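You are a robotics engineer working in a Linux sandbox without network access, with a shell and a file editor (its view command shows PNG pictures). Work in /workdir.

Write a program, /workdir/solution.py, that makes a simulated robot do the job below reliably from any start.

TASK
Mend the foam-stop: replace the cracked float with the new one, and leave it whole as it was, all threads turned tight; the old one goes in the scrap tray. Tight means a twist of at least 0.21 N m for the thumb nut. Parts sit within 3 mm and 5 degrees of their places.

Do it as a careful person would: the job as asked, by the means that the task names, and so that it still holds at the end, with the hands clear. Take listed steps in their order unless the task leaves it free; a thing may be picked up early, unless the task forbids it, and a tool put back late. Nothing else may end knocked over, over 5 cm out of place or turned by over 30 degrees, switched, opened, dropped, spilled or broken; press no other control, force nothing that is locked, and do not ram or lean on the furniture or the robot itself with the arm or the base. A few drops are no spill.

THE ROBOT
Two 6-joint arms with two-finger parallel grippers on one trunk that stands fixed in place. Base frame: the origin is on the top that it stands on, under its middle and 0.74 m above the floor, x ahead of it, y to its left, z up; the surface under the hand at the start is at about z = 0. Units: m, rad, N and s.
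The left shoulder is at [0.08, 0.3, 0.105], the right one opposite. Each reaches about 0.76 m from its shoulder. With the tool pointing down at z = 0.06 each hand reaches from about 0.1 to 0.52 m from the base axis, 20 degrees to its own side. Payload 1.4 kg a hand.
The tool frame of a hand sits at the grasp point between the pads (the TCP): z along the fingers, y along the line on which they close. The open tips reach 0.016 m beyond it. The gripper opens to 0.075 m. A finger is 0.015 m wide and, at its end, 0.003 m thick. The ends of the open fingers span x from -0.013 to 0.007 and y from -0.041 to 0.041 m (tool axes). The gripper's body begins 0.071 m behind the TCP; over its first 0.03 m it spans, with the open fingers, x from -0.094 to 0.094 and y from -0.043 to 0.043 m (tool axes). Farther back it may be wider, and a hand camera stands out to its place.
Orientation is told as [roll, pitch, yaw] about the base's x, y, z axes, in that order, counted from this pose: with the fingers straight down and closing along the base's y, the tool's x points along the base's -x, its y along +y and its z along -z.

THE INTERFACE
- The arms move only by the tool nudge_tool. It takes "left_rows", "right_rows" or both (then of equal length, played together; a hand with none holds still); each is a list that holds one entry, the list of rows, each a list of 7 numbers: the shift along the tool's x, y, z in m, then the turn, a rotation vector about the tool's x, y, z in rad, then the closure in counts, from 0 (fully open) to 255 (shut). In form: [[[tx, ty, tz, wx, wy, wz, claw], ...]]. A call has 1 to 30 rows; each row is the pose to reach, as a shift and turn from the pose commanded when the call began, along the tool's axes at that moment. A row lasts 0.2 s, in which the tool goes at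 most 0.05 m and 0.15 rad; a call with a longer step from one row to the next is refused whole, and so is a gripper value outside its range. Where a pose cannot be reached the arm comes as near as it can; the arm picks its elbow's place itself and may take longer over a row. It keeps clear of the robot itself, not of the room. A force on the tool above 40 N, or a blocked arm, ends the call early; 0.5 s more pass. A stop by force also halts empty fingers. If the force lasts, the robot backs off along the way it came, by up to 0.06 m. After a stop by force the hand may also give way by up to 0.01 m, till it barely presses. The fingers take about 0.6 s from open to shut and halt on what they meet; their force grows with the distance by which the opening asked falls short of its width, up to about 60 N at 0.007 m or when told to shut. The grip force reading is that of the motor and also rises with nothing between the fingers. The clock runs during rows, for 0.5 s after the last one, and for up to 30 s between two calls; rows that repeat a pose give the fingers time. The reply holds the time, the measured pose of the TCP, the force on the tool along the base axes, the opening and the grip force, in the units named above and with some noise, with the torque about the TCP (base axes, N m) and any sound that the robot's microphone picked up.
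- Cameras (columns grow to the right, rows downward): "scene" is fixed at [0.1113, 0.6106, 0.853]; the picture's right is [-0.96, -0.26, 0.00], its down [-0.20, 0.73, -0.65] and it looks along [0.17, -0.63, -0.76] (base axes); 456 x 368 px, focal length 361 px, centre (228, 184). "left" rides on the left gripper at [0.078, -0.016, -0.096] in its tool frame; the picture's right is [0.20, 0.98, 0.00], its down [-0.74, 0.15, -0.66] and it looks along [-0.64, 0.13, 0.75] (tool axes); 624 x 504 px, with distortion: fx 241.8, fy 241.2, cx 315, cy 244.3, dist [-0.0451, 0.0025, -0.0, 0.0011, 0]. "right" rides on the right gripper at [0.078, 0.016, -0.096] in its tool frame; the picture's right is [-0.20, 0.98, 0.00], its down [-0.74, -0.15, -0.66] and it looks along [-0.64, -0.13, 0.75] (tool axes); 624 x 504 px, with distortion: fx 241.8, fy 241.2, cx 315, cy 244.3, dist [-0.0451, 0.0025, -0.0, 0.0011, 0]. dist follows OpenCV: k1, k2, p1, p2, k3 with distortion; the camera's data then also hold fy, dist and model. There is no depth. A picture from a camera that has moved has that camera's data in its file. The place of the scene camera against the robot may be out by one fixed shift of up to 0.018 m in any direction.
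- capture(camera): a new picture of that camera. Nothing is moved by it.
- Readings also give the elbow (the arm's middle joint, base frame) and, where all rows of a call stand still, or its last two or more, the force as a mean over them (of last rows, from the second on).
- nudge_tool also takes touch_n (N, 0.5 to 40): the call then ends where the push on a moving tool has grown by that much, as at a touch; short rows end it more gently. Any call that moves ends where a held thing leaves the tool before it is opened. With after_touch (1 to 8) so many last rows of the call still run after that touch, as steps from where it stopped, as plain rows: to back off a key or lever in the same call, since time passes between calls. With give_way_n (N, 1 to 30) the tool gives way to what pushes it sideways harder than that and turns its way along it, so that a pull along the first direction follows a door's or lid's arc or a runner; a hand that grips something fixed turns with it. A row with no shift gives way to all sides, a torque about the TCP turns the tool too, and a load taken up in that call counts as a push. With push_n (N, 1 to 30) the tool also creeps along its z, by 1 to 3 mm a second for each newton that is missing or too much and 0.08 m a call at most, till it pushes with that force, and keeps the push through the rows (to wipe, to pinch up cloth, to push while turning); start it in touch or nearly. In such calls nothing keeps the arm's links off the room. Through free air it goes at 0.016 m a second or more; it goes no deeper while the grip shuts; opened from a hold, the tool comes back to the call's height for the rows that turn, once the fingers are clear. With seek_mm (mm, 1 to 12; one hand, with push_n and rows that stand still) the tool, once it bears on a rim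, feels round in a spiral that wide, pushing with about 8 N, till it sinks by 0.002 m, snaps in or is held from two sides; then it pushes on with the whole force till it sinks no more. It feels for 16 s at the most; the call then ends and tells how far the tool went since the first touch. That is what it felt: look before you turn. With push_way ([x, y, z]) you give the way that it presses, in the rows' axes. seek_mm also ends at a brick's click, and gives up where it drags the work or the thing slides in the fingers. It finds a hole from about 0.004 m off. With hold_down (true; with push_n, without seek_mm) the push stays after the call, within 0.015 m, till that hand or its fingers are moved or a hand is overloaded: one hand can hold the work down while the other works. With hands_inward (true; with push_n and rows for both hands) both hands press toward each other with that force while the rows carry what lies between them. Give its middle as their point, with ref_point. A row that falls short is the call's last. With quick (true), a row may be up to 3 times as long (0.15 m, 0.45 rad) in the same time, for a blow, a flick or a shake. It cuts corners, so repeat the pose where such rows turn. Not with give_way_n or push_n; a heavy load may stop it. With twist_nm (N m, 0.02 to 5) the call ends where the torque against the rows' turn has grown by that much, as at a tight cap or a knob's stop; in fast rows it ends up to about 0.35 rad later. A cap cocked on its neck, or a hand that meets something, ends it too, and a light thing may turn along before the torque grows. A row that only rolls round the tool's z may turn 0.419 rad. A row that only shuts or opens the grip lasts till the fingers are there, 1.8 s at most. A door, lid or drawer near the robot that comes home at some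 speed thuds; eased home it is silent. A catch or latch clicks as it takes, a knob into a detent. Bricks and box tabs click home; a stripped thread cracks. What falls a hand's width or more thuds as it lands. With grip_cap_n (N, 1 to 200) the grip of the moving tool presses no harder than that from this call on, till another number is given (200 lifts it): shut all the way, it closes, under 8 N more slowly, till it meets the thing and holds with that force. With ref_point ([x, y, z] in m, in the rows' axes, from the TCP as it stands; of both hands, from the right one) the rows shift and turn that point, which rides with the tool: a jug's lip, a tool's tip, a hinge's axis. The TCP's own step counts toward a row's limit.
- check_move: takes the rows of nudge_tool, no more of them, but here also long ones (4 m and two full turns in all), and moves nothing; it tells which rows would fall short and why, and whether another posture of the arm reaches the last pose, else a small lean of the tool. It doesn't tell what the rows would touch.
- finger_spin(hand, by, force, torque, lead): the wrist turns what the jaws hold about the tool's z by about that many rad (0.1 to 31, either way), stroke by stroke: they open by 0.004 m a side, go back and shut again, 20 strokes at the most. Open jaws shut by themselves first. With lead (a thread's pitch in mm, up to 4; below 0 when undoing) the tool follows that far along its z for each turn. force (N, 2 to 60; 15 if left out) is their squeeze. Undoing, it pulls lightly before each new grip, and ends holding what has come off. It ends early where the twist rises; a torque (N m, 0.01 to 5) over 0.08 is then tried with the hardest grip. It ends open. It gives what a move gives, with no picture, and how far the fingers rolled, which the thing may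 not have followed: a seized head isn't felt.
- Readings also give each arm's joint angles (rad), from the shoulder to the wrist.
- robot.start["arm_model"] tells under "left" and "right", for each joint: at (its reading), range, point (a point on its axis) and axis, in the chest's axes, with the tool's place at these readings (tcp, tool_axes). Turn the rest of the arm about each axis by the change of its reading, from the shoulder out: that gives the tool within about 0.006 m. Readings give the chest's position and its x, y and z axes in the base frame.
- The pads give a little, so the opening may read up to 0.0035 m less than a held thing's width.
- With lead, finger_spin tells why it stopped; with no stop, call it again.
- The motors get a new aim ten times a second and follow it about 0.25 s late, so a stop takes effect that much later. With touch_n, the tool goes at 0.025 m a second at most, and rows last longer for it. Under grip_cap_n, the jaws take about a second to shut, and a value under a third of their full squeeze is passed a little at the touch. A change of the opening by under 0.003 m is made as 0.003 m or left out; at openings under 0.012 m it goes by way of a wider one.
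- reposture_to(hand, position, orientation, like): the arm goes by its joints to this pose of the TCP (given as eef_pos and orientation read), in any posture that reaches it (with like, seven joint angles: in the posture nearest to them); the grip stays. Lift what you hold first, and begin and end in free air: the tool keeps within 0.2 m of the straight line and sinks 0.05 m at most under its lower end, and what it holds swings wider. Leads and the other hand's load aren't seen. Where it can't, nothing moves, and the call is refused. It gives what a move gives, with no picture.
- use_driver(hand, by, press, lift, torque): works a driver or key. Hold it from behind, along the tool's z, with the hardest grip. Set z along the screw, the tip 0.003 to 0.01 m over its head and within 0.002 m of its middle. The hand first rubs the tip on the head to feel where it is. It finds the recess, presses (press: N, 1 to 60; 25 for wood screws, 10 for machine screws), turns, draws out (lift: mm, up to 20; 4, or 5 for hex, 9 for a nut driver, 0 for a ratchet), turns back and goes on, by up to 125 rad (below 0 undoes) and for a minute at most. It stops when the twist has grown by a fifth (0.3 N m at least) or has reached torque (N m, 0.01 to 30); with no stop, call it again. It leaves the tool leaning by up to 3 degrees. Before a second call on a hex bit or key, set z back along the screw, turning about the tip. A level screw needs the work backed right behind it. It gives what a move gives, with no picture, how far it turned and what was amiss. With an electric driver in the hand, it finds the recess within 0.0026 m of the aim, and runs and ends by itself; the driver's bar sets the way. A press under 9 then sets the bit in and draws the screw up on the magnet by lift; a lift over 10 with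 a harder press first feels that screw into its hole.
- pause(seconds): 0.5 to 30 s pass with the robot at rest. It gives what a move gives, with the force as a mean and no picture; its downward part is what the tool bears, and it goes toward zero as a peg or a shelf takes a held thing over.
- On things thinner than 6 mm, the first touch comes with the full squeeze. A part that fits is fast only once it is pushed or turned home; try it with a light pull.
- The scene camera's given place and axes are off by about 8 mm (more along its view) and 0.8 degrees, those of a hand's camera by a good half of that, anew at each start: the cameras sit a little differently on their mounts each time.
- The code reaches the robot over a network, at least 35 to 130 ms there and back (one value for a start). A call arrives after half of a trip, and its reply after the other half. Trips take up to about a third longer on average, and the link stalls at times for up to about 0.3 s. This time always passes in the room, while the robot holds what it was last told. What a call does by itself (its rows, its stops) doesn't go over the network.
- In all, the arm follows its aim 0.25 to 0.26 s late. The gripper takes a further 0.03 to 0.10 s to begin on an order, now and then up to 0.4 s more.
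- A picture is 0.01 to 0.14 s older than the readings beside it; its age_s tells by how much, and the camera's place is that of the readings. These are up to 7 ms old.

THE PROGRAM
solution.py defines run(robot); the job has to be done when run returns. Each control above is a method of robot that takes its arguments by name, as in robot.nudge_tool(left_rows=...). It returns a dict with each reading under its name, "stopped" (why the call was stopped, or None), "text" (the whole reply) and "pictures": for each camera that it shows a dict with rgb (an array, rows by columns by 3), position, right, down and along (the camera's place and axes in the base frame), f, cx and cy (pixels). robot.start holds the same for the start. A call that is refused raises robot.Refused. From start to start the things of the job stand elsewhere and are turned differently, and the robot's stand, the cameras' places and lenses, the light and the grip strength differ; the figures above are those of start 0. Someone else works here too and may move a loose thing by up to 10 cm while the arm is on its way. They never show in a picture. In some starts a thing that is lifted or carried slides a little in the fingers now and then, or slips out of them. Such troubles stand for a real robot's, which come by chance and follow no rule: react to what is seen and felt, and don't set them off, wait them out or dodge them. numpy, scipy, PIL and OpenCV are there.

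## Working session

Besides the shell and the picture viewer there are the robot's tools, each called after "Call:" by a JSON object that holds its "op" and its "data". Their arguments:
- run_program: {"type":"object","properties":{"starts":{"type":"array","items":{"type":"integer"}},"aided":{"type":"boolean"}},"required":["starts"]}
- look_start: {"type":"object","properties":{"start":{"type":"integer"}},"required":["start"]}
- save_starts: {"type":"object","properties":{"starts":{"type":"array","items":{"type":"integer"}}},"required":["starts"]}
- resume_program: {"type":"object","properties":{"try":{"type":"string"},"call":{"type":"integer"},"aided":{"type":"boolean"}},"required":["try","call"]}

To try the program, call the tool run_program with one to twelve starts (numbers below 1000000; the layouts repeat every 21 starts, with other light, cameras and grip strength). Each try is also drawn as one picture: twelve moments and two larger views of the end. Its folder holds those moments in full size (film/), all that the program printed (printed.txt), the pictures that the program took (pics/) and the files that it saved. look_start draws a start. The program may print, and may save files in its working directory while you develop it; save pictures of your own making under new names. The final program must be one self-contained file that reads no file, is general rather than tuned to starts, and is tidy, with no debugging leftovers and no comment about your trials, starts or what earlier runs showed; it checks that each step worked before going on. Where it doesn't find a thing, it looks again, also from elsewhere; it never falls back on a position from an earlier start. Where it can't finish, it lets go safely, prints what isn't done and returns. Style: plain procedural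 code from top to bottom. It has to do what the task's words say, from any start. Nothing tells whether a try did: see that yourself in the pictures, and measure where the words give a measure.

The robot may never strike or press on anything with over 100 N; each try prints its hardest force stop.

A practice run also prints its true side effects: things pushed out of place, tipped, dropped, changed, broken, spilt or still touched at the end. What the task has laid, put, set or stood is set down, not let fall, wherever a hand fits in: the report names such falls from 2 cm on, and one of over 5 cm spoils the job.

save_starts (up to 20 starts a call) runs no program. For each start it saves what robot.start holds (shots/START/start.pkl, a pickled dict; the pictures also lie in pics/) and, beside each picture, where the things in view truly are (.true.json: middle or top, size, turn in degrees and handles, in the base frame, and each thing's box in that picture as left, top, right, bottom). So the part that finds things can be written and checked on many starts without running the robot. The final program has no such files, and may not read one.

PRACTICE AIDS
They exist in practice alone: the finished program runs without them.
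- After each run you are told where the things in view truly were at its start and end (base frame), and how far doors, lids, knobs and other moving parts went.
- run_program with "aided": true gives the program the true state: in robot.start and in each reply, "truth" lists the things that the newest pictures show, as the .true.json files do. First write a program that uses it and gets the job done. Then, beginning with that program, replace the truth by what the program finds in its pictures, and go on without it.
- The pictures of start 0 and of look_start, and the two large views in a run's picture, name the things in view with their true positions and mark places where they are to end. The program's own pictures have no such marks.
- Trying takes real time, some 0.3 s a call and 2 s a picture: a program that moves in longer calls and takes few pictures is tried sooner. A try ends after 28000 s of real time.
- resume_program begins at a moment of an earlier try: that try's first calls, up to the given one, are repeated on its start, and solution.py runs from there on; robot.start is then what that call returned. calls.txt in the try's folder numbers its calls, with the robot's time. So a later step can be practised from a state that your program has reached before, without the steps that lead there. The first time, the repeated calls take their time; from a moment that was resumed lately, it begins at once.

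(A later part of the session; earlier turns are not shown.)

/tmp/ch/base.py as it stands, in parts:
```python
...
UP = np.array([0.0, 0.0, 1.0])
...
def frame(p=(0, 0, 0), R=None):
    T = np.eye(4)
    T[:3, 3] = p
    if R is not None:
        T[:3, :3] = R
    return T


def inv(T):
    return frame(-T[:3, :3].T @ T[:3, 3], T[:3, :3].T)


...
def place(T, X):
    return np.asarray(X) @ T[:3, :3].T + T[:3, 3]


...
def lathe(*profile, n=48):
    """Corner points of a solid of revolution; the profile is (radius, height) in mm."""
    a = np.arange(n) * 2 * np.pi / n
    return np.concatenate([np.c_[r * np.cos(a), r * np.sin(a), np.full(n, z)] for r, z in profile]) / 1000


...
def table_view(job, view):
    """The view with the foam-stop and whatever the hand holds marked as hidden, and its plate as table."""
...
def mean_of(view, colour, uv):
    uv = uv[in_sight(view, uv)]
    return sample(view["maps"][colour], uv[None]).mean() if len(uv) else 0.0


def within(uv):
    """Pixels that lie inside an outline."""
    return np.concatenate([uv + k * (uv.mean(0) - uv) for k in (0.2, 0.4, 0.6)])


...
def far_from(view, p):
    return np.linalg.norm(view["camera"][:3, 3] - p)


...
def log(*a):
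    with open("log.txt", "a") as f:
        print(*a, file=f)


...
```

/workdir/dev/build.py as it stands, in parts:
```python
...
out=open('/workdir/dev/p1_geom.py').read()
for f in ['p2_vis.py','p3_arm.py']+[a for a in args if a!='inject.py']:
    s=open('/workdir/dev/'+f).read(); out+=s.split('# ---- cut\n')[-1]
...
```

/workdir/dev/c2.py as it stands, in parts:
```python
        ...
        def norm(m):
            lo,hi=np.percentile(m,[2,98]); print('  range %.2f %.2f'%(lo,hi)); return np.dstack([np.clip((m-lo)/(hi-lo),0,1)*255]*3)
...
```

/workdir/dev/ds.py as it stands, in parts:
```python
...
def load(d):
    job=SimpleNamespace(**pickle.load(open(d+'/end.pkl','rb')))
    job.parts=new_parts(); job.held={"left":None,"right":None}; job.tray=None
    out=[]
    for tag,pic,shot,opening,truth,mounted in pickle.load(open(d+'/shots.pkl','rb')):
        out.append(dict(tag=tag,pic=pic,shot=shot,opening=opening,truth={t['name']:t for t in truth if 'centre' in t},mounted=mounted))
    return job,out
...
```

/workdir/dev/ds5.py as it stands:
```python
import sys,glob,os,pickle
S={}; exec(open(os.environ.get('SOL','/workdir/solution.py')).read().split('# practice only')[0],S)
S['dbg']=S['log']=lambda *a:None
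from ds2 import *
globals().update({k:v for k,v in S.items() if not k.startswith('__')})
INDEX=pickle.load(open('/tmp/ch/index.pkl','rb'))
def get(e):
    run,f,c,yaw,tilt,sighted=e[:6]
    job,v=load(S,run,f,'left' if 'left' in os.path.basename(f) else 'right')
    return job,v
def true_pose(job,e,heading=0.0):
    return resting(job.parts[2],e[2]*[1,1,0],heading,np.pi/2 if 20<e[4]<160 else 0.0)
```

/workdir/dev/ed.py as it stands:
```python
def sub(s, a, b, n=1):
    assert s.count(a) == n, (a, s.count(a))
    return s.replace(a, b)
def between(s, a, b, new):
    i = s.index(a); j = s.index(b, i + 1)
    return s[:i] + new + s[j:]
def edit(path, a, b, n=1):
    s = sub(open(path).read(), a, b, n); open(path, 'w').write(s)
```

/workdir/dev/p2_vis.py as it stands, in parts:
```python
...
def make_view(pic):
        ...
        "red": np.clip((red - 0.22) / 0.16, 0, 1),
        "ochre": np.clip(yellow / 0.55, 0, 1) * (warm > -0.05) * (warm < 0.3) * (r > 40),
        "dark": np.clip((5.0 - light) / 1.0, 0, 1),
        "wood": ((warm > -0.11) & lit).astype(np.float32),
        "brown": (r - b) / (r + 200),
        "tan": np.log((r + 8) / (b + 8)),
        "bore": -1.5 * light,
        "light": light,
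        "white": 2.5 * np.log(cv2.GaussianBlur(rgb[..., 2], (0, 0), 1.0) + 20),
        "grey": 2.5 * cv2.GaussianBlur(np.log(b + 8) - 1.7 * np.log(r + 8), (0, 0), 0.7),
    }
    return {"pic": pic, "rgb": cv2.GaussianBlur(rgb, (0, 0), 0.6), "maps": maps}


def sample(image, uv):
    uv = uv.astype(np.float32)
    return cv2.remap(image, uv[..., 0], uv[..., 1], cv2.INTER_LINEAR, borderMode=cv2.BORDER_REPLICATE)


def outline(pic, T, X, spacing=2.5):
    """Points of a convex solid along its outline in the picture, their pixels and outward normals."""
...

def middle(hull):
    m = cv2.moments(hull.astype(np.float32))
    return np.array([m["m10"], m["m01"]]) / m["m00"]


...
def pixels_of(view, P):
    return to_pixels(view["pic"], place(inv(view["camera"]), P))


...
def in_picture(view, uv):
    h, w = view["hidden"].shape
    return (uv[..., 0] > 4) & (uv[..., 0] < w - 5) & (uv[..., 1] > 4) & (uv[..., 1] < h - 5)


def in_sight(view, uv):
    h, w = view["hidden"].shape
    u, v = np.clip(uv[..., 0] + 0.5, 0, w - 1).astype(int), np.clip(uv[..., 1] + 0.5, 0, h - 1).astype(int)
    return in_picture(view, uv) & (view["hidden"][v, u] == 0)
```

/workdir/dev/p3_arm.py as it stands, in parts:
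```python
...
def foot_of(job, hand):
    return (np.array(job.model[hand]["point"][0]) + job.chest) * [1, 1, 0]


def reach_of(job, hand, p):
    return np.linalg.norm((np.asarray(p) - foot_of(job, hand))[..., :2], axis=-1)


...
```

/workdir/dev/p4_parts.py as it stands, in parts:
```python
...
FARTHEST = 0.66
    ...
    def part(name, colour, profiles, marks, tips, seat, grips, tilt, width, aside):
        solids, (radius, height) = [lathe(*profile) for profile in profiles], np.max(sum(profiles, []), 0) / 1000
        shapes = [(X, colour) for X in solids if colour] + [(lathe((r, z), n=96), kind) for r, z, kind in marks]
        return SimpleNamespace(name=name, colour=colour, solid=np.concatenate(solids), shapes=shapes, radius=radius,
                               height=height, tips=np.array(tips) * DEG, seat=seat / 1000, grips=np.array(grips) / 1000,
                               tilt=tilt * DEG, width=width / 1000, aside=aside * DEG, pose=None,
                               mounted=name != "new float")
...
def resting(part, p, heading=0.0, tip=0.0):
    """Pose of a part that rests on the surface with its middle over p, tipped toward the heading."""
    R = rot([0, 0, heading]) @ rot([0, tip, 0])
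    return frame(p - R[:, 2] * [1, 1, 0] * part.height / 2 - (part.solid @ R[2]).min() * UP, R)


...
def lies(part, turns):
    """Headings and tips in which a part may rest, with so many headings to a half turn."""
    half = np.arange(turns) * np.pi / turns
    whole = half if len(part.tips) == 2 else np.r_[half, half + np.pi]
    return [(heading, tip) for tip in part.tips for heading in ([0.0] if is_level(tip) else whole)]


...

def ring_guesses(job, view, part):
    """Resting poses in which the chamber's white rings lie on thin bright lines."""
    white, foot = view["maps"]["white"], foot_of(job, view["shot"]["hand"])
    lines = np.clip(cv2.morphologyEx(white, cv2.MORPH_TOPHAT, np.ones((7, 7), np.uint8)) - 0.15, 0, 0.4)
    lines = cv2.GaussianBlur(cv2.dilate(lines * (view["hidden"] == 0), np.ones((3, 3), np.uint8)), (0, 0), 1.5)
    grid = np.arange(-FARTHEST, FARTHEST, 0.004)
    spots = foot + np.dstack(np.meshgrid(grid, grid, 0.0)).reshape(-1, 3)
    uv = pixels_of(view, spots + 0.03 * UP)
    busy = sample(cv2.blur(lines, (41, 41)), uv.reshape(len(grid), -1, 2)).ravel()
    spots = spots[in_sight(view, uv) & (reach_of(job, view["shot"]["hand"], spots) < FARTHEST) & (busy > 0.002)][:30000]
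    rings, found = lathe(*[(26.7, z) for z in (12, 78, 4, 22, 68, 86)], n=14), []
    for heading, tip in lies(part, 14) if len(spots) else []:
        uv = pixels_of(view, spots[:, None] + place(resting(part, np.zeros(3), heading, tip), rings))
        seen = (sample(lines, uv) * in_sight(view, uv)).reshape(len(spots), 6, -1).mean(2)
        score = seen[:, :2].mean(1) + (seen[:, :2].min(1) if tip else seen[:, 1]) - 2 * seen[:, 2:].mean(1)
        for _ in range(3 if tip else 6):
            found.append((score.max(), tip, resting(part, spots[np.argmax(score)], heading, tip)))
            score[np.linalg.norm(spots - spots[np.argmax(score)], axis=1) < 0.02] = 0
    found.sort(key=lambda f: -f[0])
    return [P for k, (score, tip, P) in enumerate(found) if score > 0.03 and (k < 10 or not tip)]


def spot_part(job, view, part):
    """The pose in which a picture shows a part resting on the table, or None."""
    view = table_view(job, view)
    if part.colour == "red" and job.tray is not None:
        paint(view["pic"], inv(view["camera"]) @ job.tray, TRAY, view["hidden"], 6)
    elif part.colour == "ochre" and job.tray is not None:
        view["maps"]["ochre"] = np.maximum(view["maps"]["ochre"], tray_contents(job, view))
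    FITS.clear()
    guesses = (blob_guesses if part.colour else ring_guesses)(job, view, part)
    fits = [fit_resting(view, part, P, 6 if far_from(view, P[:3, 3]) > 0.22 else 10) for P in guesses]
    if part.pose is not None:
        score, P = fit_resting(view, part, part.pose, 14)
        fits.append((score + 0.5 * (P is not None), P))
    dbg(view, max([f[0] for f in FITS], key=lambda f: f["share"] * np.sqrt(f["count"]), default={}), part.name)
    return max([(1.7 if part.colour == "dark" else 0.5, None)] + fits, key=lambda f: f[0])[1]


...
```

```bash
cd /workdir/dev; cat > t22.py <<'EOF'
from ds5 import *
from multiprocessing import Pool
np.set_printoptions(precision=2,suppress=True,linewidth=220)
N=24
CIRC=[(26.7,12),(26.7,78),(24.5,90),(26.7,2),(26.7,22),(26.7,68),(26.7,84),(16,90),(33,90)]
X=lathe(*CIRC,n=N)
def maps(v):
    rgb=v['pic']['rgb'].astype(np.float32); soft=cv2.GaussianBlur(rgb,(0,0),0.8); r,g,b=soft[...,0],soft[...,1],soft[...,2]
    grey=2.5*cv2.GaussianBlur(np.log(b+8)-1.7*np.log(r+8),(0,0),0.7)
    light=2.5*np.log(cv2.GaussianBlur(rgb.mean(2),(0,0),0.8)+10)
    k=lambda n:np.ones((n,n),np.uint8)
    return grey,np.minimum(cv2.morphologyEx(grey,cv2.MORPH_TOPHAT,k(9)),0.25)*(v['hidden']==0),np.minimum(cv2.morphologyEx(light,cv2.MORPH_BLACKHAT,k(5)),.25)+np.minimum(cv2.morphologyEx(light,cv2.MORPH_TOPHAT,k(5)),.25)
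def circles(v,m,spots):
    uv=pixels_of(v,spots[:,None]+X)
    return (sample(m,uv)*in_picture(v,uv)).reshape(len(spots),len(CIRC),N)
def score(v,m,spots):
    s=circles(v,m,spots).mean(2); return s[:,:3].mean(1)-s[:,3:].mean(1)
def one(e):
    job,v=get(e); v=table_view(job,v); ch=job.parts[2]; grey,m,thin=maps(v)
    grid=np.arange(-0.36,0.36,0.004); spots=v['camera'][:3,3]*[1,1,0]+np.dstack(np.meshgrid(grid,grid,0.0)).reshape(-1,3)
    spots=spots[in_sight(v,pixels_of(v,spots+0.09*UP))&in_picture(v,pixels_of(v,spots))&(place(inv(v['camera']),spots+0.09*UP)[:,2]>0.06)]
    if not len(spots): return []
    s=score(v,cv2.GaussianBlur(m,(0,0),1.0),spots); out=[]
    for k in range(3):
        p=spots[np.argmax(s)]; s[np.linalg.norm(spots-p,axis=1)<0.02]=-1
        g=np.arange(-0.004,0.0041,0.001); fine=p+np.dstack(np.meshgrid(g,g,0.0)).reshape(-1,3); f=score(v,m,fine); p=fine[np.argmax(f)]
        _,uv,n=outline(v['pic'],inv(v['camera'])@frame(p),ch.solid)
        if not len(uv): continue
        d=sample(grey,(uv-4*n)[None])[0]-sample(grey,(uv+5*n)[None])[0]
        out.append(dict(p=p,s=f.max(),c=circles(v,m,p[None])[0],thin=circles(v,thin,p[None])[0],body=np.clip(d,-0.1,0.15).mean(),out=mean_of(v,'wood',uv+5*n),inn=mean_of(v,'wood',within(uv)),far=far_from(v,p),pic=in_picture(v,uv).mean()))
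    return out
if __name__=='__main__':
    with Pool(2) as p: R=list(zip(INDEX,p.map(one,INDEX,8)))
    pickle.dump(R,open('/tmp/ch/t22.pkl','wb'))
EOF
time OMP_NUM_THREADS=1 python3 t22.py
cat > t23.py <<'EOF'
import pickle,numpy as np
np.set_printoptions(precision=3,suppress=True,linewidth=220)
R=pickle.load(open('/tmp/ch/t22.pkl','rb')); B={e[1]:r for e,r in pickle.load(open('/tmp/ch/base.pkl','rb'))}
def feats(o):
    c=o['c'].mean(1); t=o['thin'].mean(1)
    return np.array([o['s'],*(c[:3]-c[3:].mean()),t[:2].mean()-t[3:].mean(),o['body'],o['out'],o['inn'],o['far'],o['pic']])
T=[];F=[];D=[];miss=[]
for e,out in R:
    up=e[2] is not None and not 20<e[4]<160; hit=False
    for k,o in enumerate(out):
        err=np.linalg.norm((o['p']-e[2])[:2]) if up else 1
        if err<0.015:
            hit=True
            if e[6]>0.9:
                T.append((e,feats(o),err,k)); b=B[e[1]][0]
                if b is not None and e[7]<0.2: D.append((o['p']-b[0])[:2]*1000)
        else: F.append((e,feats(o),err,o['p']))
    if up and e[6]>0.9 and not hit: miss.append(e)
if __name__=='__main__':
    print('true',len(T),'missed',len(miss),[(e[1][8:],round(e[7],2),round(e[8])) for e in miss])
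    print('  s     low    up    rim   thin   body  out   inn   far   pic')
    print(np.percentile([t[1] for t in T],[0,1,5,25,50,95],axis=0)); print('rank',np.bincount([t[3] for t in T]))
    print('vs white',np.mean(D,0),np.percentile(np.linalg.norm(D,axis=1),[50,90,99,100]))
    for e,f,err,p in sorted(F,key=lambda f:-f[1][0])[:45]: print(e[1][8:].ljust(36),'tilt %3.0f vis %.1f'%(e[4],e[6]),p[:2],f,'%.0f'%(err*1000))
EOF
python3 t23.py
```

```text
true 315 missed 10 [('024_start13/pics/187_right.png', np.float64(0.28), 77), ('032_start25/pics/187_right.png', np.float64(0.18), 70), ('034_start30/pics/255_right.png', np.float64(0.14), 71), ('034_start30/pics/181_right.png', np.float64(0.33), 79), ('046_start46/pics/187_right.png', np.float64(0.19), 71), ('047_start50/pics/255_left.png', np.float64(0.5), 63), ('047_start51/pics/177_right.png', np.float64(0.24), 76), ('050_start73/pics/186_right.png', np.float64(0.24), 76), ('053_start88/pics/171_right.png', np.float64(0.31), 45), ('053_start93/pics/182_right.png', np.float64(0.23), 74)]
  s     low    up    rim   thin   body  out   inn   far   pic
[[ 0.044 -0.011 -0.006 -0.014 -0.052  0.01   0.469  0.436  0.171  0.878]
 [ 0.047  0.015  0.019  0.022 -0.011  0.027  0.521  0.625  0.189  0.898]
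 [ 0.067  0.037  0.047  0.049  0.034  0.062  0.64   0.8    0.198  1.   ]
 [ 0.095  0.074  0.089  0.09   0.063  0.083  0.88   0.927  0.206  1.   ]
 [ 0.114  0.097  0.127  0.121  0.077  0.095  1.     0.964  0.213  1.   ]
 [ 0.145  0.147  0.175  0.173  0.11   0.136  1.     1.     0.371  1.   ]]
rank [309   5   1]
vs white [-3.556  3.595] [  0.837   1.44   66.925 499.575]
050_start73/pics/219_right.png       tilt   0 vis 0.8 [ 0.527 -0.308] [ 0.122  0.165  0.132  0.068  0.001 -0.007  0.722  0.94   0.355  1.   ] 115
050_start73/pics/219_right.png       tilt   0 vis 0.8 [ 0.515 -0.306] [0.102 0.121 0.126 0.059 0.01  0.001 0.717 0.929 0.343 1.   ] 104
050_start73/pics/219_right.png       tilt   0 vis 0.8 [ 0.524 -0.283] [ 0.087  0.117  0.102  0.041 -0.018  0.006  0.554  0.924  0.351  1.   ] 121
034_start30/pics/255_right.png       tilt 180 vis 1.0 [ 0.62  -0.256] [ 0.085 -0.033  0.18   0.109  0.022  0.035  0.944  0.909  0.387  1.   ] 277
050_start75/pics/226_right.png       tilt  90 vis 0.9 [ 0.377 -0.401] [ 0.082  0.06   0.113  0.072  0.04  -0.013  0.627  0.762  0.197  1.   ] 1000
032_start28/pics/259_right.png       tilt  90 vis 1.0 [ 0.517 -0.688] [ 0.081  0.067  0.156  0.019 -0.003  0.008  0.463  0.082  0.467  1.   ] 1000
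034_start30/pics/255_right.png       tilt 180 vis 1.0 [ 0.621 -0.225] [ 0.08  -0.032  0.165  0.108  0.023  0.063  0.851  0.876  0.397  1.   ] 296
046_start45/pics/190_right.png       tilt   0 vis 0.5 [ 0.275 -0.419] [ 0.078  0.055  0.091  0.088 -0.033  0.064  0.576  0.538  0.312  1.   ] 109
032_start28/pics/259_right.png       tilt  90 vis 1.0 [ 0.527 -0.698] [0.077 0.061 0.151 0.019 0.027 0.017 0.457 0.074 0.481 1.   ] 1000
047_start49/pics/202_left.png        tilt   0 vis 0.0 [0.627 0.001] [0.076 0.033 0.128 0.066 0.024 0.029 0.673 0.854 0.448 1.   ] 456
053_start85/pics/188_right.png       tilt   0 vis 0.5 [ 0.421 -0.455] [ 0.075  0.079  0.072  0.075 -0.019  0.01   0.856  0.846  0.361  1.   ] 163
050_start76/pics/185_right.png       tilt   0 vis 0.7 [ 0.315 -0.385] [ 0.075  0.04   0.127  0.058  0.011 -0.042  0.531  0.532  0.34   1.   ] 76
050_start80/pics/183_right.png       tilt   0 vis 1.0 [ 0.327 -0.361] [ 0.073  0.027  0.091  0.1   -0.013  0.011  0.626  0.679  0.357  1.   ] 57
032_start25/pics/229_right.png       tilt  90 vis 1.0 [ 0.632 -0.245] [0.072 0.041 0.163 0.012 0.045 0.021 0.835 0.928 0.323 0.861] 1000
030_start24/pics/186_right.png       tilt   0 vis 0.0 [ 0.005 -0.03 ] [ 0.071 -0.031  0.12   0.124  0.002  0.06   0.362  0.136  0.341  1.   ] 315
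034_start30/pics/255_right.png       tilt 180 vis 1.0 [ 0.621 -0.302] [ 0.07  -0.006  0.138  0.08  -0.019  0.01   0.98   0.958  0.379  1.   ] 256
024_start12/pics/180_right.png       tilt   0 vis 0.8 [ 0.331 -0.391] [ 0.07  -0.005  0.154  0.062 -0.004 -0.004  0.624  0.794  0.355  1.   ] 75
032_start28/pics/259_right.png       tilt  90 vis 1.0 [ 0.524 -0.668] [ 0.07   0.034  0.129  0.047 -0.018 -0.02   0.362  0.389  0.458  1.   ] 1000
034_start37/pics/179_left.png        tilt   0 vis 0.0 [ 0.607 -0.011] [0.07  0.095 0.079 0.035 0.069 0.061 0.648 0.8   0.468 1.   ] 325
047_start56/pics/174_left.png        tilt   0 vis 0.0 [0.386 0.509] [ 0.069  0.016  0.074  0.118 -0.026  0.024  0.441  0.01   0.298  1.   ] 837
053_start87/pics/202_right.png       tilt   0 vis 0.7 [ 0.277 -0.419] [0.069 0.035 0.087 0.085 0.007 0.048 0.679 0.742 0.319 1.   ] 184
024_start12/pics/180_right.png       tilt   0 vis 0.8 [0.386 0.092] [ 0.069 -0.024  0.16   0.071  0.019  0.005  0.874  0.954  0.457  1.   ] 427
034_start30/pics/181_right.png       tilt   0 vis 1.0 [ 0.427 -0.338] [ 0.069  0.011  0.121  0.073 -0.071  0.054  0.578  0.722  0.357  1.   ] 82
047_start54/pics/185_right.png       tilt   0 vis 0.7 [ 0.325 -0.39 ] [ 0.068  0.009  0.128  0.068 -0.02  -0.019  0.666  0.816  0.353  1.   ] 83
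047_start55/pics/157_right.png       tilt   0 vis 1.0 [ 0.401 -0.565] [0.067 0.038 0.069 0.094 0.007 0.001 0.851 0.983 0.274 1.   ] 95
034_start36/pics/297_right.png       tilt   0 vis 1.0 [ 0.539 -0.48 ] [0.067 0.021 0.115 0.064 0.001 0.03  0.585 0.506 0.327 1.   ] 176
022_start3/pics/186_right.png        tilt   0 vis 0.7 [ 0.276 -0.418] [ 0.067 -0.013  0.109  0.104 -0.014  0.035  0.71   0.813  0.313  1.   ] 71
047_start51/pics/162_left.png        tilt   0 vis 0.0 [0.384 0.481] [ 0.067 -0.016  0.093  0.123 -0.004 -0.021  0.381  0.017  0.336  0.699] 810
053_start95/pics/168_right.png       tilt   0 vis 1.0 [ 0.524 -0.445] [ 0.066  0.023  0.059  0.118 -0.018 -0.008  0.566  0.735  0.379  1.   ] 213
046_start48/pics/189_right.png       tilt   0 vis 0.0 [0.372 0.274] [0.066 0.091 0.106 0.002 0.002 0.053 0.703 0.636 0.405 1.   ] 604
046_start42/pics/186_right.png       tilt   0 vis 1.0 [ 0.445 -0.307] [ 0.066 -0.005  0.069  0.135 -0.03  -0.004  0.766  0.921  0.213  1.   ] 107
034_start31/pics/157_left.png        tilt   0 vis 0.0 [ 0.071 -0.288] [0.066 0.057 0.057 0.084 0.036 0.089 0.257 0.    0.349 1.   ] 332
024_start13/pics/172_left.png        tilt   0 vis 0.0 [ 0.532 -0.025] [0.066 0.004 0.12  0.073 0.005 0.045 0.493 0.623 0.477 1.   ] 403
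047_start54/pics/185_right.png       tilt   0 vis 0.7 [ 0.267 -0.416] [ 0.066  0.064  0.045  0.089 -0.005  0.075  0.677  0.527  0.326  1.   ] 108
046_start45/pics/175_left.png        tilt   0 vis 0.0 [0.611 0.048] [ 0.066  0.071  0.111  0.015 -0.003  0.023  0.515  0.793  0.438  0.91 ] 477
032_start19/pics/205_right.png       tilt   0 vis 0.8 [ 0.54  -0.304] [ 0.066  0.003  0.138  0.056  0.011 -0.021  0.416  0.357  0.319  1.   ] 243
047_start56/pics/208_right.png       tilt   0 vis 1.0 [ 0.477 -0.614] [ 0.066  0.057  0.066  0.074 -0.015  0.001  0.495  0.428  0.454  1.   ] 331
021_start16/pics/178_right.png       tilt   0 vis 0.8 [ 0.234 -0.431] [ 0.065  0.159  0.046 -0.009 -0.04   0.054  0.7    0.566  0.294  1.   ] 98
024_start13/pics/187_right.png       tilt   0 vis 1.0 [ 0.32  -0.397] [0.065 0.05  0.113 0.033 0.01  0.033 0.661 0.568 0.347 1.   ] 55
032_start28/pics/238_right.png       tilt  90 vis 0.8 [ 0.315 -0.468] [ 0.065 -0.064  0.13   0.129 -0.062 -0.005  0.6    0.827  0.3    1.   ] 1000
053_start94/pics/174_left.png        tilt   0 vis 0.0 [0.464 0.554] [ 0.065 -0.031  0.135  0.09   0.012  0.013  0.375  0.299  0.397  1.   ] 943
053_start91/pics/185_left.png        tilt   0 vis 0.0 [ 0.562 -0.036] [0.065 0.009 0.154 0.031 0.021 0.012 0.482 0.731 0.432 1.   ] 386
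050_start80/pics/168_left.png        tilt   0 vis 0.0 [0.597 0.148] [ 0.065  0.038  0.123  0.032 -0.013  0.069  0.867  0.914  0.404  1.   ] 547
034_start30/pics/181_right.png       tilt   0 vis 1.0 [ 0.39  -0.352] [ 0.064  0.055  0.081  0.058 -0.018 -0.022  0.622  0.825  0.33   1.   ] 53
024_start12/pics/180_right.png       tilt   0 vis 0.8 [ 0.264 -0.432] [ 0.064  0.084  0.046  0.064 -0.026  0.067  0.637  0.503  0.333  0.811] 111
real	2m4.603s
user	3m23.641s
sys	0m38.907s
```

```bash
cd /workdir/dev; cat > t24.py <<'EOF'
from t23 import *
def ev(name,f):
    t=np.array([f(x[1]) for x in T]); close=np.array([x[0][7]<0.2 and x[0][8]<55 for x in T]); fs=sorted([(f(x[1]),x[0][1][8:]) for x in F],reverse=True)
    print(name,'close',np.percentile(t[close],[0,1,5,50]),'other',np.percentile(t[~close],[0,5,25,50]),'false',np.array([a for a,b in fs[:12]]))
ev('s',lambda f:f[0]); ev('s+thin',lambda f:f[0]+f[4]); ev('s+2/3thin',lambda f:f[0]+f[4]*.67); ev('s+thin+body',lambda f:f[0]+f[4]+f[5]); ev('min+thin',lambda f:f[0]+f[1:4].min()+f[4]); ev('(s+thin)*wood',lambda f:(f[0]+f[4])*(f[6]>0.55)*(f[7]>0.6))
for e,f,err,p in sorted(F,key=lambda f:-f[1][0]-f[1][4])[:15]: print(e[1][8:].ljust(36),'tilt %3.0f vis %.1f'%(e[4],e[6]),p[:2],f,'%.0f'%(err*1000))
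for e,f,err,k in sorted(T,key=lambda f:f[1][0]+f[1][4])[:25]: print(e[1][8:].ljust(36),'%.2f %.0f'%e[7:9],f,'%.0f'%(err*1000),k,B[e[1]][0] is not None)
EOF
python3 t24.py
```

```text
s close [0.062 0.068 0.082 0.116] other [0.044 0.051 0.081 0.104] false [0.122 0.102 0.087 0.085 0.082 0.081 0.08  0.078 0.077 0.076 0.075 0.075]
s+thin close [0.127 0.131 0.15  0.199] other [-0.008  0.065  0.131  0.166] false [0.139 0.123 0.123 0.122 0.121 0.118 0.117 0.116 0.115 0.114 0.114 0.112]
s+2/3thin close [0.108 0.111 0.127 0.172] other [0.009 0.061 0.114 0.143] false [0.122 0.116 0.109 0.109 0.102 0.101 0.1   0.097 0.097 0.096 0.096 0.095]
s+thin+body close [0.192 0.208 0.228 0.291] other [0.068 0.126 0.236 0.274] false [0.219 0.211 0.206 0.205 0.204 0.203 0.201 0.2   0.2   0.2   0.195 0.195]
min+thin close [0.148 0.168 0.197 0.289] other [-0.014  0.089  0.177  0.228] false [0.191 0.182 0.174 0.171 0.162 0.161 0.159 0.15  0.148 0.148 0.139 0.136]
(s+thin)*wood close [0.127 0.131 0.15  0.199] other [-0.008  0.     0.128  0.166] false [0.139 0.123 0.122 0.121 0.117 0.115 0.112 0.109 0.107 0.105 0.104 0.103]
034_start37/pics/179_left.png        tilt   0 vis 0.0 [ 0.607 -0.011] [0.07  0.095 0.079 0.035 0.069 0.061 0.648 0.8   0.468 1.   ] 325
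050_start73/pics/213_right.png       tilt   0 vis 0.8 [0.536 0.075] [ 0.056  0.172  0.028 -0.031  0.066  0.041  0.126  0.097  0.507  1.   ] 429
050_start73/pics/219_right.png       tilt   0 vis 0.8 [ 0.527 -0.308] [ 0.122  0.165  0.132  0.068  0.001 -0.007  0.722  0.94   0.355  1.   ] 115
050_start75/pics/226_right.png       tilt  90 vis 0.9 [ 0.377 -0.401] [ 0.082  0.06   0.113  0.072  0.04  -0.013  0.627  0.762  0.197  1.   ] 1000
042_start1003/pics/222_left.png      tilt   0 vis 0.0 [ 0.581 -0.001] [0.045 0.016 0.073 0.047 0.076 0.053 0.701 0.842 0.453 1.   ] 432
032_start25/pics/175_left.png        tilt   0 vis 0.0 [0.484 0.602] [ 0.053 -0.019  0.114  0.065  0.065 -0.034  0.308  0.268  0.427  1.   ] 885
032_start25/pics/229_right.png       tilt  90 vis 1.0 [ 0.632 -0.245] [0.072 0.041 0.163 0.012 0.045 0.021 0.835 0.928 0.323 0.861] 1000
032_start17/pics/178_left.png        tilt   0 vis 0.0 [ 0.072 -0.279] [0.05  0.055 0.047 0.05  0.065 0.064 0.263 0.    0.344 1.   ] 229
047_start58/pics/183_left.png        tilt   0 vis 0.0 [0.585 0.011] [0.054 0.003 0.097 0.063 0.061 0.052 0.639 0.768 0.44  1.   ] 599
024_start5/pics/175_left.png         tilt   0 vis 0.0 [0.633 0.034] [0.063 0.032 0.132 0.025 0.051 0.001 0.406 0.773 0.467 1.   ] 519
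024_start9/pics/176_left.png         tilt   0 vis 0.0 [0.485 0.593] [ 0.056 -0.023  0.118  0.074  0.058 -0.036  0.444  0.357  0.48   1.   ] 936
034_start36/pics/253_right.png       tilt  90 vis 1.0 [ 0.436 -0.175] [ 0.063  0.07   0.085  0.035  0.049 -0.025  0.532  0.397  0.229  1.   ] 1000
050_start73/pics/219_right.png       tilt   0 vis 0.8 [ 0.515 -0.306] [0.102 0.121 0.126 0.059 0.01  0.001 0.717 0.929 0.343 1.   ] 104
053_start89/pics/166_left.png        tilt   0 vis 0.8 [ 0.467 -0.032] [ 0.04   0.06   0.062 -0.001  0.072  0.055  0.244  0.093  0.331  1.   ] 337
050_start80/pics/160_left.png        tilt   0 vis 0.0 [ 0.071 -0.278] [0.059 0.061 0.049 0.068 0.052 0.08  0.428 0.06  0.332 1.   ] 230
024_start9/pics/191_right.png        0.22 75 [ 0.044  0.064 -0.006  0.074 -0.052  0.097  0.759  0.879  0.25   1.   ] 4 0 False
024_start5/pics/187_right.png        0.28 76 [ 0.06   0.112  0.029  0.037 -0.029  0.136  0.754  0.887  0.3    1.   ] 3 1 True
024_start10/pics/219_right.png       0.36 51 [ 0.05  -0.011  0.002  0.16  -0.012  0.087  1.     0.998  0.394  1.   ] 15 1 False
042_start1004/pics/183_right.png     0.29 77 [ 0.056  0.024  0.061  0.082 -0.012  0.024  0.52   0.809  0.314  1.   ] 7 0 True
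032_start17/pics/202_right.png       0.30 77 [ 0.06   0.028  0.028  0.123 -0.003  0.026  0.521  0.814  0.319  1.   ] 3 1 True
021_start4/pics/185_right.png        0.17 69 [0.051 0.088 0.034 0.03  0.012 0.01  0.604 0.673 0.2   1.   ] 2 1 False
049_start72/pics/184_right.png       0.24 74 [0.054 0.034 0.046 0.083 0.013 0.092 0.766 0.919 0.26  1.   ] 3 2 False
053_start87/pics/244_right.png       0.18 69 [ 0.046  0.092  0.049 -0.003  0.03   0.068  0.469  0.436  0.201  1.   ] 6 0 False
050_start80/pics/183_right.png       0.29 77 [0.059 0.075 0.053 0.048 0.018 0.014 0.485 0.714 0.311 1.   ] 2 1 True
024_start5/pics/203_right.png        0.28 76 [0.072 0.122 0.034 0.061 0.005 0.129 0.743 0.888 0.299 1.   ] 5 0 True
047_start59/pics/178_right.png       0.28 78 [0.068 0.036 0.092 0.077 0.014 0.043 0.546 0.781 0.3   1.   ] 6 0 True
053_start88/pics/217_right.png       0.27 37 [0.045 0.004 0.057 0.072 0.045 0.13  1.    1.    0.322 1.   ] 3 0 False
053_start88/pics/164_right.png       0.28 36 [0.051 0.014 0.069 0.072 0.042 0.141 1.    1.    0.327 1.   ] 3 0 False
024_start8/pics/232_right.png        0.14 70 [0.068 0.126 0.047 0.032 0.027 0.052 0.735 0.844 0.173 1.   ] 2 0 False
030_start18/pics/202_right.png       0.34 50 [0.08  0.077 0.124 0.04  0.022 0.134 1.    1.    0.387 1.   ] 3 0 False
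053_start88/pics/168_right.png       0.32 46 [0.044 0.023 0.061 0.048 0.07  0.088 0.963 0.909 0.36  1.   ] 3 0 False
032_start19/pics/199_right.png       0.28 37 [0.068 0.008 0.114 0.08  0.047 0.109 1.    1.    0.328 1.   ] 2 0 False
024_start10/pics/221_right.png       0.36 50 [0.095 0.099 0.125 0.06  0.02  0.148 1.    1.    0.399 1.   ] 2 0 False
034_start36/pics/297_right.png       0.14 69 [0.088 0.134 0.053 0.077 0.027 0.073 0.762 0.913 0.174 1.   ] 3 0 False
049_start71/pics/188_right.png       0.18 69 [0.065 0.142 0.047 0.005 0.054 0.07  0.628 0.642 0.205 1.   ] 3 0 True
047_start50/pics/236_left.png        0.38 54 [0.072 0.106 0.065 0.044 0.049 0.112 0.871 0.947 0.42  1.   ] 6 0 True
032_start25/pics/251_right.png       0.29 38 [0.081 0.063 0.092 0.088 0.044 0.086 1.    0.988 0.334 1.   ] 3 0 True
050_start78/pics/182_right.png       0.19 70 [0.059 0.098 0.04  0.04  0.066 0.083 0.525 0.509 0.215 1.   ] 4 0 True
049_start67/pics/206_right.png       0.28 45 [0.087 0.06  0.151 0.051 0.038 0.12  1.    0.993 0.33  1.   ] 2 0 False
032_start17/pics/266_right.png       0.29 37 [0.075 0.042 0.087 0.095 0.051 0.139 1.    0.997 0.334 1.   ] 4 0 True
```

```bash
cd /workdir/dev; cp old/v052/p2_vis.py p2_vis.py; python3 - <<'EOF'
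from ed import edit
edit('p2_vis.py','''        "white": 2.5 * np.log(cv2.GaussianBlur(rgb[..., 2], (0, 0), 1.0) + 20),
''','''        "white": 2.5 * np.log(cv2.GaussianBlur(rgb[..., 2], (0, 0), 1.0) + 20),
        "grey": 2.5 * cv2.GaussianBlur(np.log(b + 8) - 1.7 * np.log(r + 8), (0, 0), 0.7),
''')
edit('p2_vis.py','''def middle(hull):''','''def thin_lines(image, width):
    """How much brighter than the surroundings the lines of a map are that are thinner than so many pixels."""
    return cv2.morphologyEx(image, cv2.MORPH_TOPHAT, np.ones((width, width), np.uint8))


def middle(hull):''')
s=open('p4_parts.py').read()
a=s.index('def ring_guesses'); b=s.index('def spot_part')
s=s[:a]+'''def places_round(p, reach, spacing):
    grid = np.arange(-reach, reach + spacing / 2, spacing)
    return p * [1, 1, 0] + np.dstack(np.meshgrid(grid, grid, 0.0)).reshape(-1, 3)


def along_circles(view, lines, spots, X, circles):
    """For each spot, the mean of a map along each of so many circles whose points X lie round it."""
    uv = pixels_of(view, spots[:, None] + X)
    return (sample(lines, uv) * in_sight(view, uv)).reshape(len(spots), circles, -1).mean(2)


def ring_guesses(job, view, part):
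    """Poses in which the chamber lies on its side with its white rings on thin bright lines."""
    lines = np.clip(thin_lines(view["maps"]["white"], 7) - 0.15, 0, 0.4) * (view["hidden"] == 0)
    lines = cv2.GaussianBlur(cv2.dilate(lines, np.ones((3, 3), np.uint8)), (0, 0), 1.5)
    spots = places_round(foot_of(job, view["shot"]["hand"]), FARTHEST, 0.004)
    uv = pixels_of(view, spots + 0.03 * UP)
    busy = sample(cv2.blur(lines, (41, 41)), uv.reshape(round(len(uv) ** 0.5), -1, 2)).ravel()
    spots = spots[in_sight(view, uv) & (reach_of(job, view["shot"]["hand"], spots) < FARTHEST) & (busy > 0.002)][:30000]
    rings, found = lathe(*[(26.7, z) for z in (12, 78, 4, 22, 68, 86)], n=14), []
    for heading, tip in lies(part, 14)[1:] if len(spots) else []:
        seen = along_circles(view, lines, spots, place(resting(part, np.zeros(3), heading, tip), rings), 6)
        score = seen[:, :2].mean(1) + seen[:, :2].min(1) - 2 * seen[:, 2:].mean(1)
        for _ in range(3):
            found.append((score.max(), resting(part, spots[np.argmax(score)], heading, tip)))
            score[np.linalg.norm(spots - spots[np.argmax(score)], axis=1) < 0.02] = 0
    return [P for score, P in sorted(found, key=lambda f: -f[0])[:10] if score > 0.03]


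def spot_standing(job, view, part):
    """The pose in which a picture shows the clear chamber standing, or None. In any light its two rings and its rim
    are thin circles with nothing beside them, and the table looks greyer through it."""
    grey, light = view["maps"]["grey"], 2.5 * view["maps"]["light"]
    lines = sum(np.minimum(thin_lines(m, width), 0.25) for m, width in [(grey, 9), (light, 5), (-light, 5)])
    circles = lathe(*[(26.7, z) for z in (12, 78, 2, 22, 68, 84)], (16, 90), (33, 90), (24.5, 90), n=24)
    weights = np.array([2, 2, -1, -1, -1, -1, -1, -1, 2]) / 6
    spots = places_round(view["camera"][:3, 3], 0.34, 0.004)
    spots = spots[in_picture(view, pixels_of(view, spots)) & in_sight(view, pixels_of(view, spots + part.height * UP))]
    rough, found = along_circles(view, cv2.GaussianBlur(lines, (0, 0), 1.0), spots, circles, 9) @ weights, []
    for _ in range(4):
        near = places_round(spots[np.argmax(rough)], 0.004, 0.001)
        scores = along_circles(view, lines, near, circles, 9) @ weights
        p = near[np.argmax(scores)]
        rough[np.linalg.norm(spots - p, axis=1) < 0.02] = -1
        _, uv, n = outline(view["pic"], inv(view["camera"]) @ frame(p), part.solid)
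        if mean_of(view, "wood", uv + 5 * n) > 0.45 and mean_of(view, "wood", within(uv)) > 0.6:
            greyer = np.clip(np.subtract(*sample(grey, np.stack([uv - 4 * n, uv + 5 * n]))), -0.1, 0.15).mean()
            expected = part.pose is not None and np.linalg.norm(p - part.pose[:3, 3]) < 0.01
            found.append((scores.max() + greyer + 0.04 * expected, frame(p)))
    STAND[:] = found
    return max([(0.17, None)] + found, key=lambda f: f[0])[1]


'''+s[b:]
open('p4_parts.py','w').write(s)
edit('p4_parts.py','''    view = table_view(job, view)
    if part.colour == "red" and job.tray is not None:''','''    view = table_view(job, view)
    standing = None if part.colour else spot_standing(job, view, part)
    if standing is not None:
        return standing
    if part.colour == "red" and job.tray is not None:''')
EOF
grep -n "FITS" build.py dbg.py p*.py | head; cat build.py; sed -n 1,60p p3_arm.py
```

```text
build.py:7:    out=''.join(l for l in out.splitlines(True) if not re.match(r'\s*((log|dbg|state|tr|truth|keep|extra|failed)\(|FITS\.|result\["dbg"\])',l))
dbg.py:55:FITS = []
p4_parts.py:219:    FITS.append((fit, tip, off))
p4_parts.py:320:    FITS.clear()
p4_parts.py:326:    dbg(view, max([f[0] for f in FITS], key=lambda f: f["share"] * np.sqrt(f["count"]), default={}), part.name)
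import sys,re
args=[a for a in sys.argv[1:] if a.endswith('.py')]; opts=[a for a in sys.argv[1:] if not a.endswith('.py')]
out=open('/workdir/dev/p1_geom.py').read()
for f in ['p2_vis.py','p3_arm.py']+[a for a in args if a!='inject.py']:
    s=open('/workdir/dev/'+f).read(); out+=s.split('# ---- cut\n')[-1]
if 'final' in opts:
    out=''.join(l for l in out.splitlines(True) if not re.match(r'\s*((log|dbg|state|tr|truth|keep|extra|failed)\(|FITS\.|result\["dbg"\])',l))
else:
    out+='\n\n'+open('/workdir/dev/dbg.py').read()
    if 'inject.py' in args: out+='\n'+'\n'.join(opts)+'\n'+open('/workdir/dev/inject.py').read()
open('/workdir/solution.py','w').write(out); compile(out,'solution.py','exec')
from p2_vis import *
# ---- cut


# Calibrating and moving the arms

# Shapes of the foam-stop, with the origin on its axis at the table top.
PLATE = box([-50, 50], [-70, 70], [3.2, 3.3])
BARBS = box([-6, 6], [-62, 62], [16, 30])
BODY = lathe((31, 3.3), (31, 40.5), (29, 42))
TUBE = lathe((26.5, 42), (26.5, 132))
LID = lathe((28, 132), (28, 146), (25.8, 148))
KNOB = lathe((16, 156), (16, 168))
WHOLE = [(PLATE, "steel"), (BARBS, None), (BODY, "blue"), (TUBE, None), (LID, "blue"), (KNOB, None)]

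# What is unknown of an arm: joint zeros, camera shift and turn, sag of three joints, place of its foot.
ARM_DOUBT = np.r_[np.array([0.55, 0.55, 0.65, 2, 2, 2]) * DEG, [0.0035] * 3, [0.4 * DEG] * 3,
                  np.array([0.06, 0.1, 0.2]) * DEG, [0.0025] * 3]
USUAL_SAG = np.array([0.05, 0.08, 0.15]) * DEG
PLAY = np.array([0.13, 0.04, 0.04, 0.04, 0.04, 0.04]) * DEG
SLOT = {"right": slice(3, 21), "left": slice(21, 39)}


class GiveUp(Exception):
    pass


def new_job(robot):
    """All that the program knows. fix holds the errors of the foam-stop's place and of both arms."""
    doubt = np.r_[0.03, 0.03, 0.1, ARM_DOUBT, ARM_DOUBT]
    job = SimpleNamespace(robot=robot, reply=robot.start, model=robot.start["arm_model"],
                          chest=np.array(robot.start["chest position"]), lever={}, claw={"left": 0, "right": 0},
                          fix=0 * doubt, doubt=doubt, cov=np.diag(doubt ** 2), sightings=[], views=[],
                          unit=np.eye(4), held={"left": None, "right": None}, parts=new_parts(), busy="right",
                          tray=None, gripped=0.0, fell=None, unseen=None, undone=0.0, failed=[],
                          votes=np.zeros(CELLS.shape[:2]), walls=np.zeros((0, 4)))
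    for hand in SLOT:
        T, points, axes = chain(job.model[hand], job.chest, joints(job, hand))
        job.lever[hand] = np.cross(axes, T[:3, 3] - points).T
    return job


def joints(job, hand):
    return np.array(job.reply[hand + "_joint angles"])[JOINTS]


def posture(job, hand, q):
    """Joint points, joint axes, the rough load on each joint and the joints' levers in the first posture."""
    T, points, axes = chain(job.model[hand], job.chest, q)
    weights = [(1, (points[1] + points[2]) / 2, 14), (2, (points[2] + points[3]) / 2, 10), (3, points[4], 4),
               (4, points[5], 3), (5, 0.7 * points[5] + 0.3 * T[:3, 3], 7)]
    load = [sum(np.cross(c - points[j], -w * UP) @ axes[j] for k, c, w in weights if k >= j) for j in (1, 2, 3)]
    return points, axes, np.array(load), job.lever[hand]


def bend(stance, turns):
    T = np.eye(4)
    for p, a, turn in zip(stance[0], stance[1], turns):
        R = rot(a * turn)
        T = T @ frame(p - R @ p, R)
```

```bash
cd /workdir/dev; python3 - <<'EOF'
from ed import edit
edit('p4_parts.py','''    STAND[:] = found
''','''    log("     standing", [(round(float(s), 3), np.round(P[:2, 3], 3)) for s, P in found])
''')
edit('p4_parts.py','''    rough, found = along_circles(view, cv2''','''    if not len(spots):
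        return None
    rough, found = along_circles(view, cv2''')
EOF
python3 build.py p4_parts.py p5_job.py
cat > t25.py <<'EOF'
from ds5 import *
from multiprocessing import Pool
L=[]
S['log']=lambda *a: L.append(a)
def one(e):
    job,v=get(e); L.clear(); spot_standing(job,table_view(job,v),job.parts[2])
    return L[-1][1] if L else [],v['camera'][:3,3]
if __name__=='__main__':
    with Pool(2) as p: R=list(zip(INDEX,p.map(one,INDEX,8)))
    pickle.dump(R,open('/tmp/ch/t25.pkl','wb'))
    T=[];F=[]
    for e,(out,eye) in R:
        up=e[2] is not None and not 20<e[4]<160; best=0
        for s,p in out:
            err=np.linalg.norm(p-e[2][:2]) if up else 1
            if err<0.015: best=max(best,s)
            else: F.append((s,e[1][8:],e[4],round(e[6],1),p,round(float(np.linalg.norm(eye-[*p,0])),2),round(err*1000)))
        if up and e[6]>0.9: T.append((best,e[1][8:],round(e[7],2),round(e[8])))
    c=[t for t in T if t[2]<0.2 and t[3]<55]
    print('close',len(c),np.percentile([t[0] for t in c],[0,1,5,50]).round(3)); print('all',len(T),sum(t[0]<0.17 for t in T))
    for t in sorted(T)[:30]: print(t)
    for f in sorted(F,key=lambda f:-f[0])[:25]: print(f)
    print('false>0.17',sum(f[0]>0.17 for f in F))
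EOF
time OMP_NUM_THREADS=1 python3 t25.py
```

```text
close 202 [0.19 0.2  0.23 0.28]
all 324 18
(0, '024_start13/pics/187_right.png', np.float64(0.28), 77)
(0, '024_start9/pics/191_right.png', np.float64(0.22), 75)
(0, '030_start22/pics/232_right.png', np.float64(0.15), 79)
(0, '032_start25/pics/187_right.png', np.float64(0.18), 70)
(0, '046_start46/pics/187_right.png', np.float64(0.19), 71)
(0, '047_start50/pics/255_left.png', np.float64(0.5), 63)
(0, '047_start51/pics/177_right.png', np.float64(0.24), 76)
(0, '050_start73/pics/186_right.png', np.float64(0.24), 76)
(0, '050_start78/pics/182_right.png', np.float64(0.19), 70)
(0, '053_start87/pics/244_right.png', np.float64(0.18), 69)
(0.065, '021_start4/pics/185_right.png', np.float64(0.17), 69)
(0.094, '042_start1004/pics/183_right.png', np.float64(0.29), 77)
(0.11, '032_start17/pics/202_right.png', np.float64(0.3), 77)
(0.127, '053_start88/pics/171_right.png', np.float64(0.31), 45)
(0.137, '034_start30/pics/181_right.png', np.float64(0.33), 79)
(0.142, '050_start80/pics/183_right.png', np.float64(0.29), 77)
(0.152, '034_start30/pics/255_right.png', np.float64(0.14), 71)
(0.168, '053_start93/pics/182_right.png', np.float64(0.23), 74)
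(0.174, '024_start8/pics/232_right.png', np.float64(0.14), 70)
(0.175, '049_start72/pics/184_right.png', np.float64(0.24), 74)
(0.179, '047_start59/pics/178_right.png', np.float64(0.28), 78)
(0.181, '053_start88/pics/168_right.png', np.float64(0.32), 46)
(0.187, '046_start36/pics/202_right.png', np.float64(0.18), 49)
(0.188, '046_start36/pics/205_right.png', np.float64(0.17), 45)
(0.2, '053_start87/pics/235_right.png', np.float64(0.16), 44)
(0.201, '049_start71/pics/188_right.png', np.float64(0.18), 69)
(0.203, '024_start5/pics/187_right.png', np.float64(0.28), 76)
(0.205, '053_start87/pics/261_right.png', np.float64(0.31), 51)
(0.208, '053_start87/pics/252_right.png', np.float64(0.31), 48)
(0.209, '053_start92/pics/197_right.png', np.float64(0.17), 68)
(0.199, '047_start50/pics/236_left.png', 0.0, np.float64(1.0), array([ 0.24, -0.34]), 0.45, 49)
(0.194, '050_start81/pics/204_right.png', 0.0, np.float64(0.9), array([ 0.35, -0.35]), 0.36, 18)
(0.192, '034_start30/pics/255_right.png', 180.0, np.float64(1.0), array([ 0.6 , -0.23]), 0.38, 282)
(0.184, '034_start37/pics/179_left.png', 0.0, 0, array([ 0.61, -0.01]), 0.47, 325)
(0.181, '050_start79/pics/166_left.png', 0.0, 0, array([ 0.59, -0.  ]), 0.46, 593)
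(0.177, '022_start6/pics/279_right.png', 0.0, np.float64(1.0), array([ 0.29, -0.53]), 0.24, 18)
(0.177, '046_start46/pics/187_right.png', 0.0, np.float64(0.9), array([ 0.41, -0.39]), 0.27, 117)
(0.167, '042_start1003/pics/222_left.png', 0.0, 0, array([ 0.58, -0.  ]), 0.45, 432)
(0.164, '047_start58/pics/183_left.png', 0.0, 0, array([0.59, 0.01]), 0.44, 597)
(0.164, '050_start73/pics/240_right.png', 0.0, np.float64(1.0), array([ 0.4 , -0.33]), 0.39, 20)
(0.164, '050_start78/pics/170_left.png', 0.0, 0, array([0.64, 0.01]), 0.47, 423)
(0.163, '049_start63/pics/192_right.png', 0.0, np.float64(1.0), array([ 0.4 , -0.42]), 0.24, 50)
(0.163, '053_start90/pics/191_right.png', 0.0, np.float64(0.2), array([ 0.52, -0.09]), 0.45, 310)
(0.161, '046_start1003/pics/176_left.png', 0.0, 0, array([ 0.59, -0.01]), 0.46, 587)
(0.161, '053_start95/pics/181_left.png', 0.0, np.float64(0.0), array([0.47, 0.18]), 0.29, 537)
(0.158, '046_start45/pics/198_right.png', 0.0, np.float64(0.2), array([ 0.4 , -0.17]), 0.34, 178)
(0.157, '050_start73/pics/230_right.png', 0.0, np.float64(1.0), array([ 0.4 , -0.33]), 0.39, 19)
(0.156, '032_start25/pics/229_right.png', 90.0, np.float64(1.0), array([ 0.63, -0.24]), 0.32, 1000)
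(0.156, '049_start64/pics/193_right.png', 0.0, np.float64(0.0), array([ 0.41, -0.11]), 0.35, 233)
(0.155, '032_start28/pics/263_right.png', 90.0, np.float64(1.0), array([ 0.23, -0.53]), 0.34, 1000)
(0.154, '032_start19/pics/176_left.png', 0.0, 0, array([0.59, 0.05]), 0.46, 449)
(0.153, '047_start59/pics/164_left.png', 0.0, 0, array([0.58, 0.01]), 0.47, 426)
(0.151, '032_start28/pics/210_right.png', 90.0, np.float64(1.0), array([ 0.23, -0.53]), 0.34, 1000)
(0.15, '032_start28/pics/208_right.png', 90.0, np.float64(1.0), array([ 0.24, -0.54]), 0.37, 1000)
(0.149, '024_start7/pics/229_left.png', 0.0, np.float64(0.0), array([0.43, 0.26]), 0.24, 589)
false>0.17 7
real	2m23.803s
user	3m57.223s
sys	0m41.457s
```

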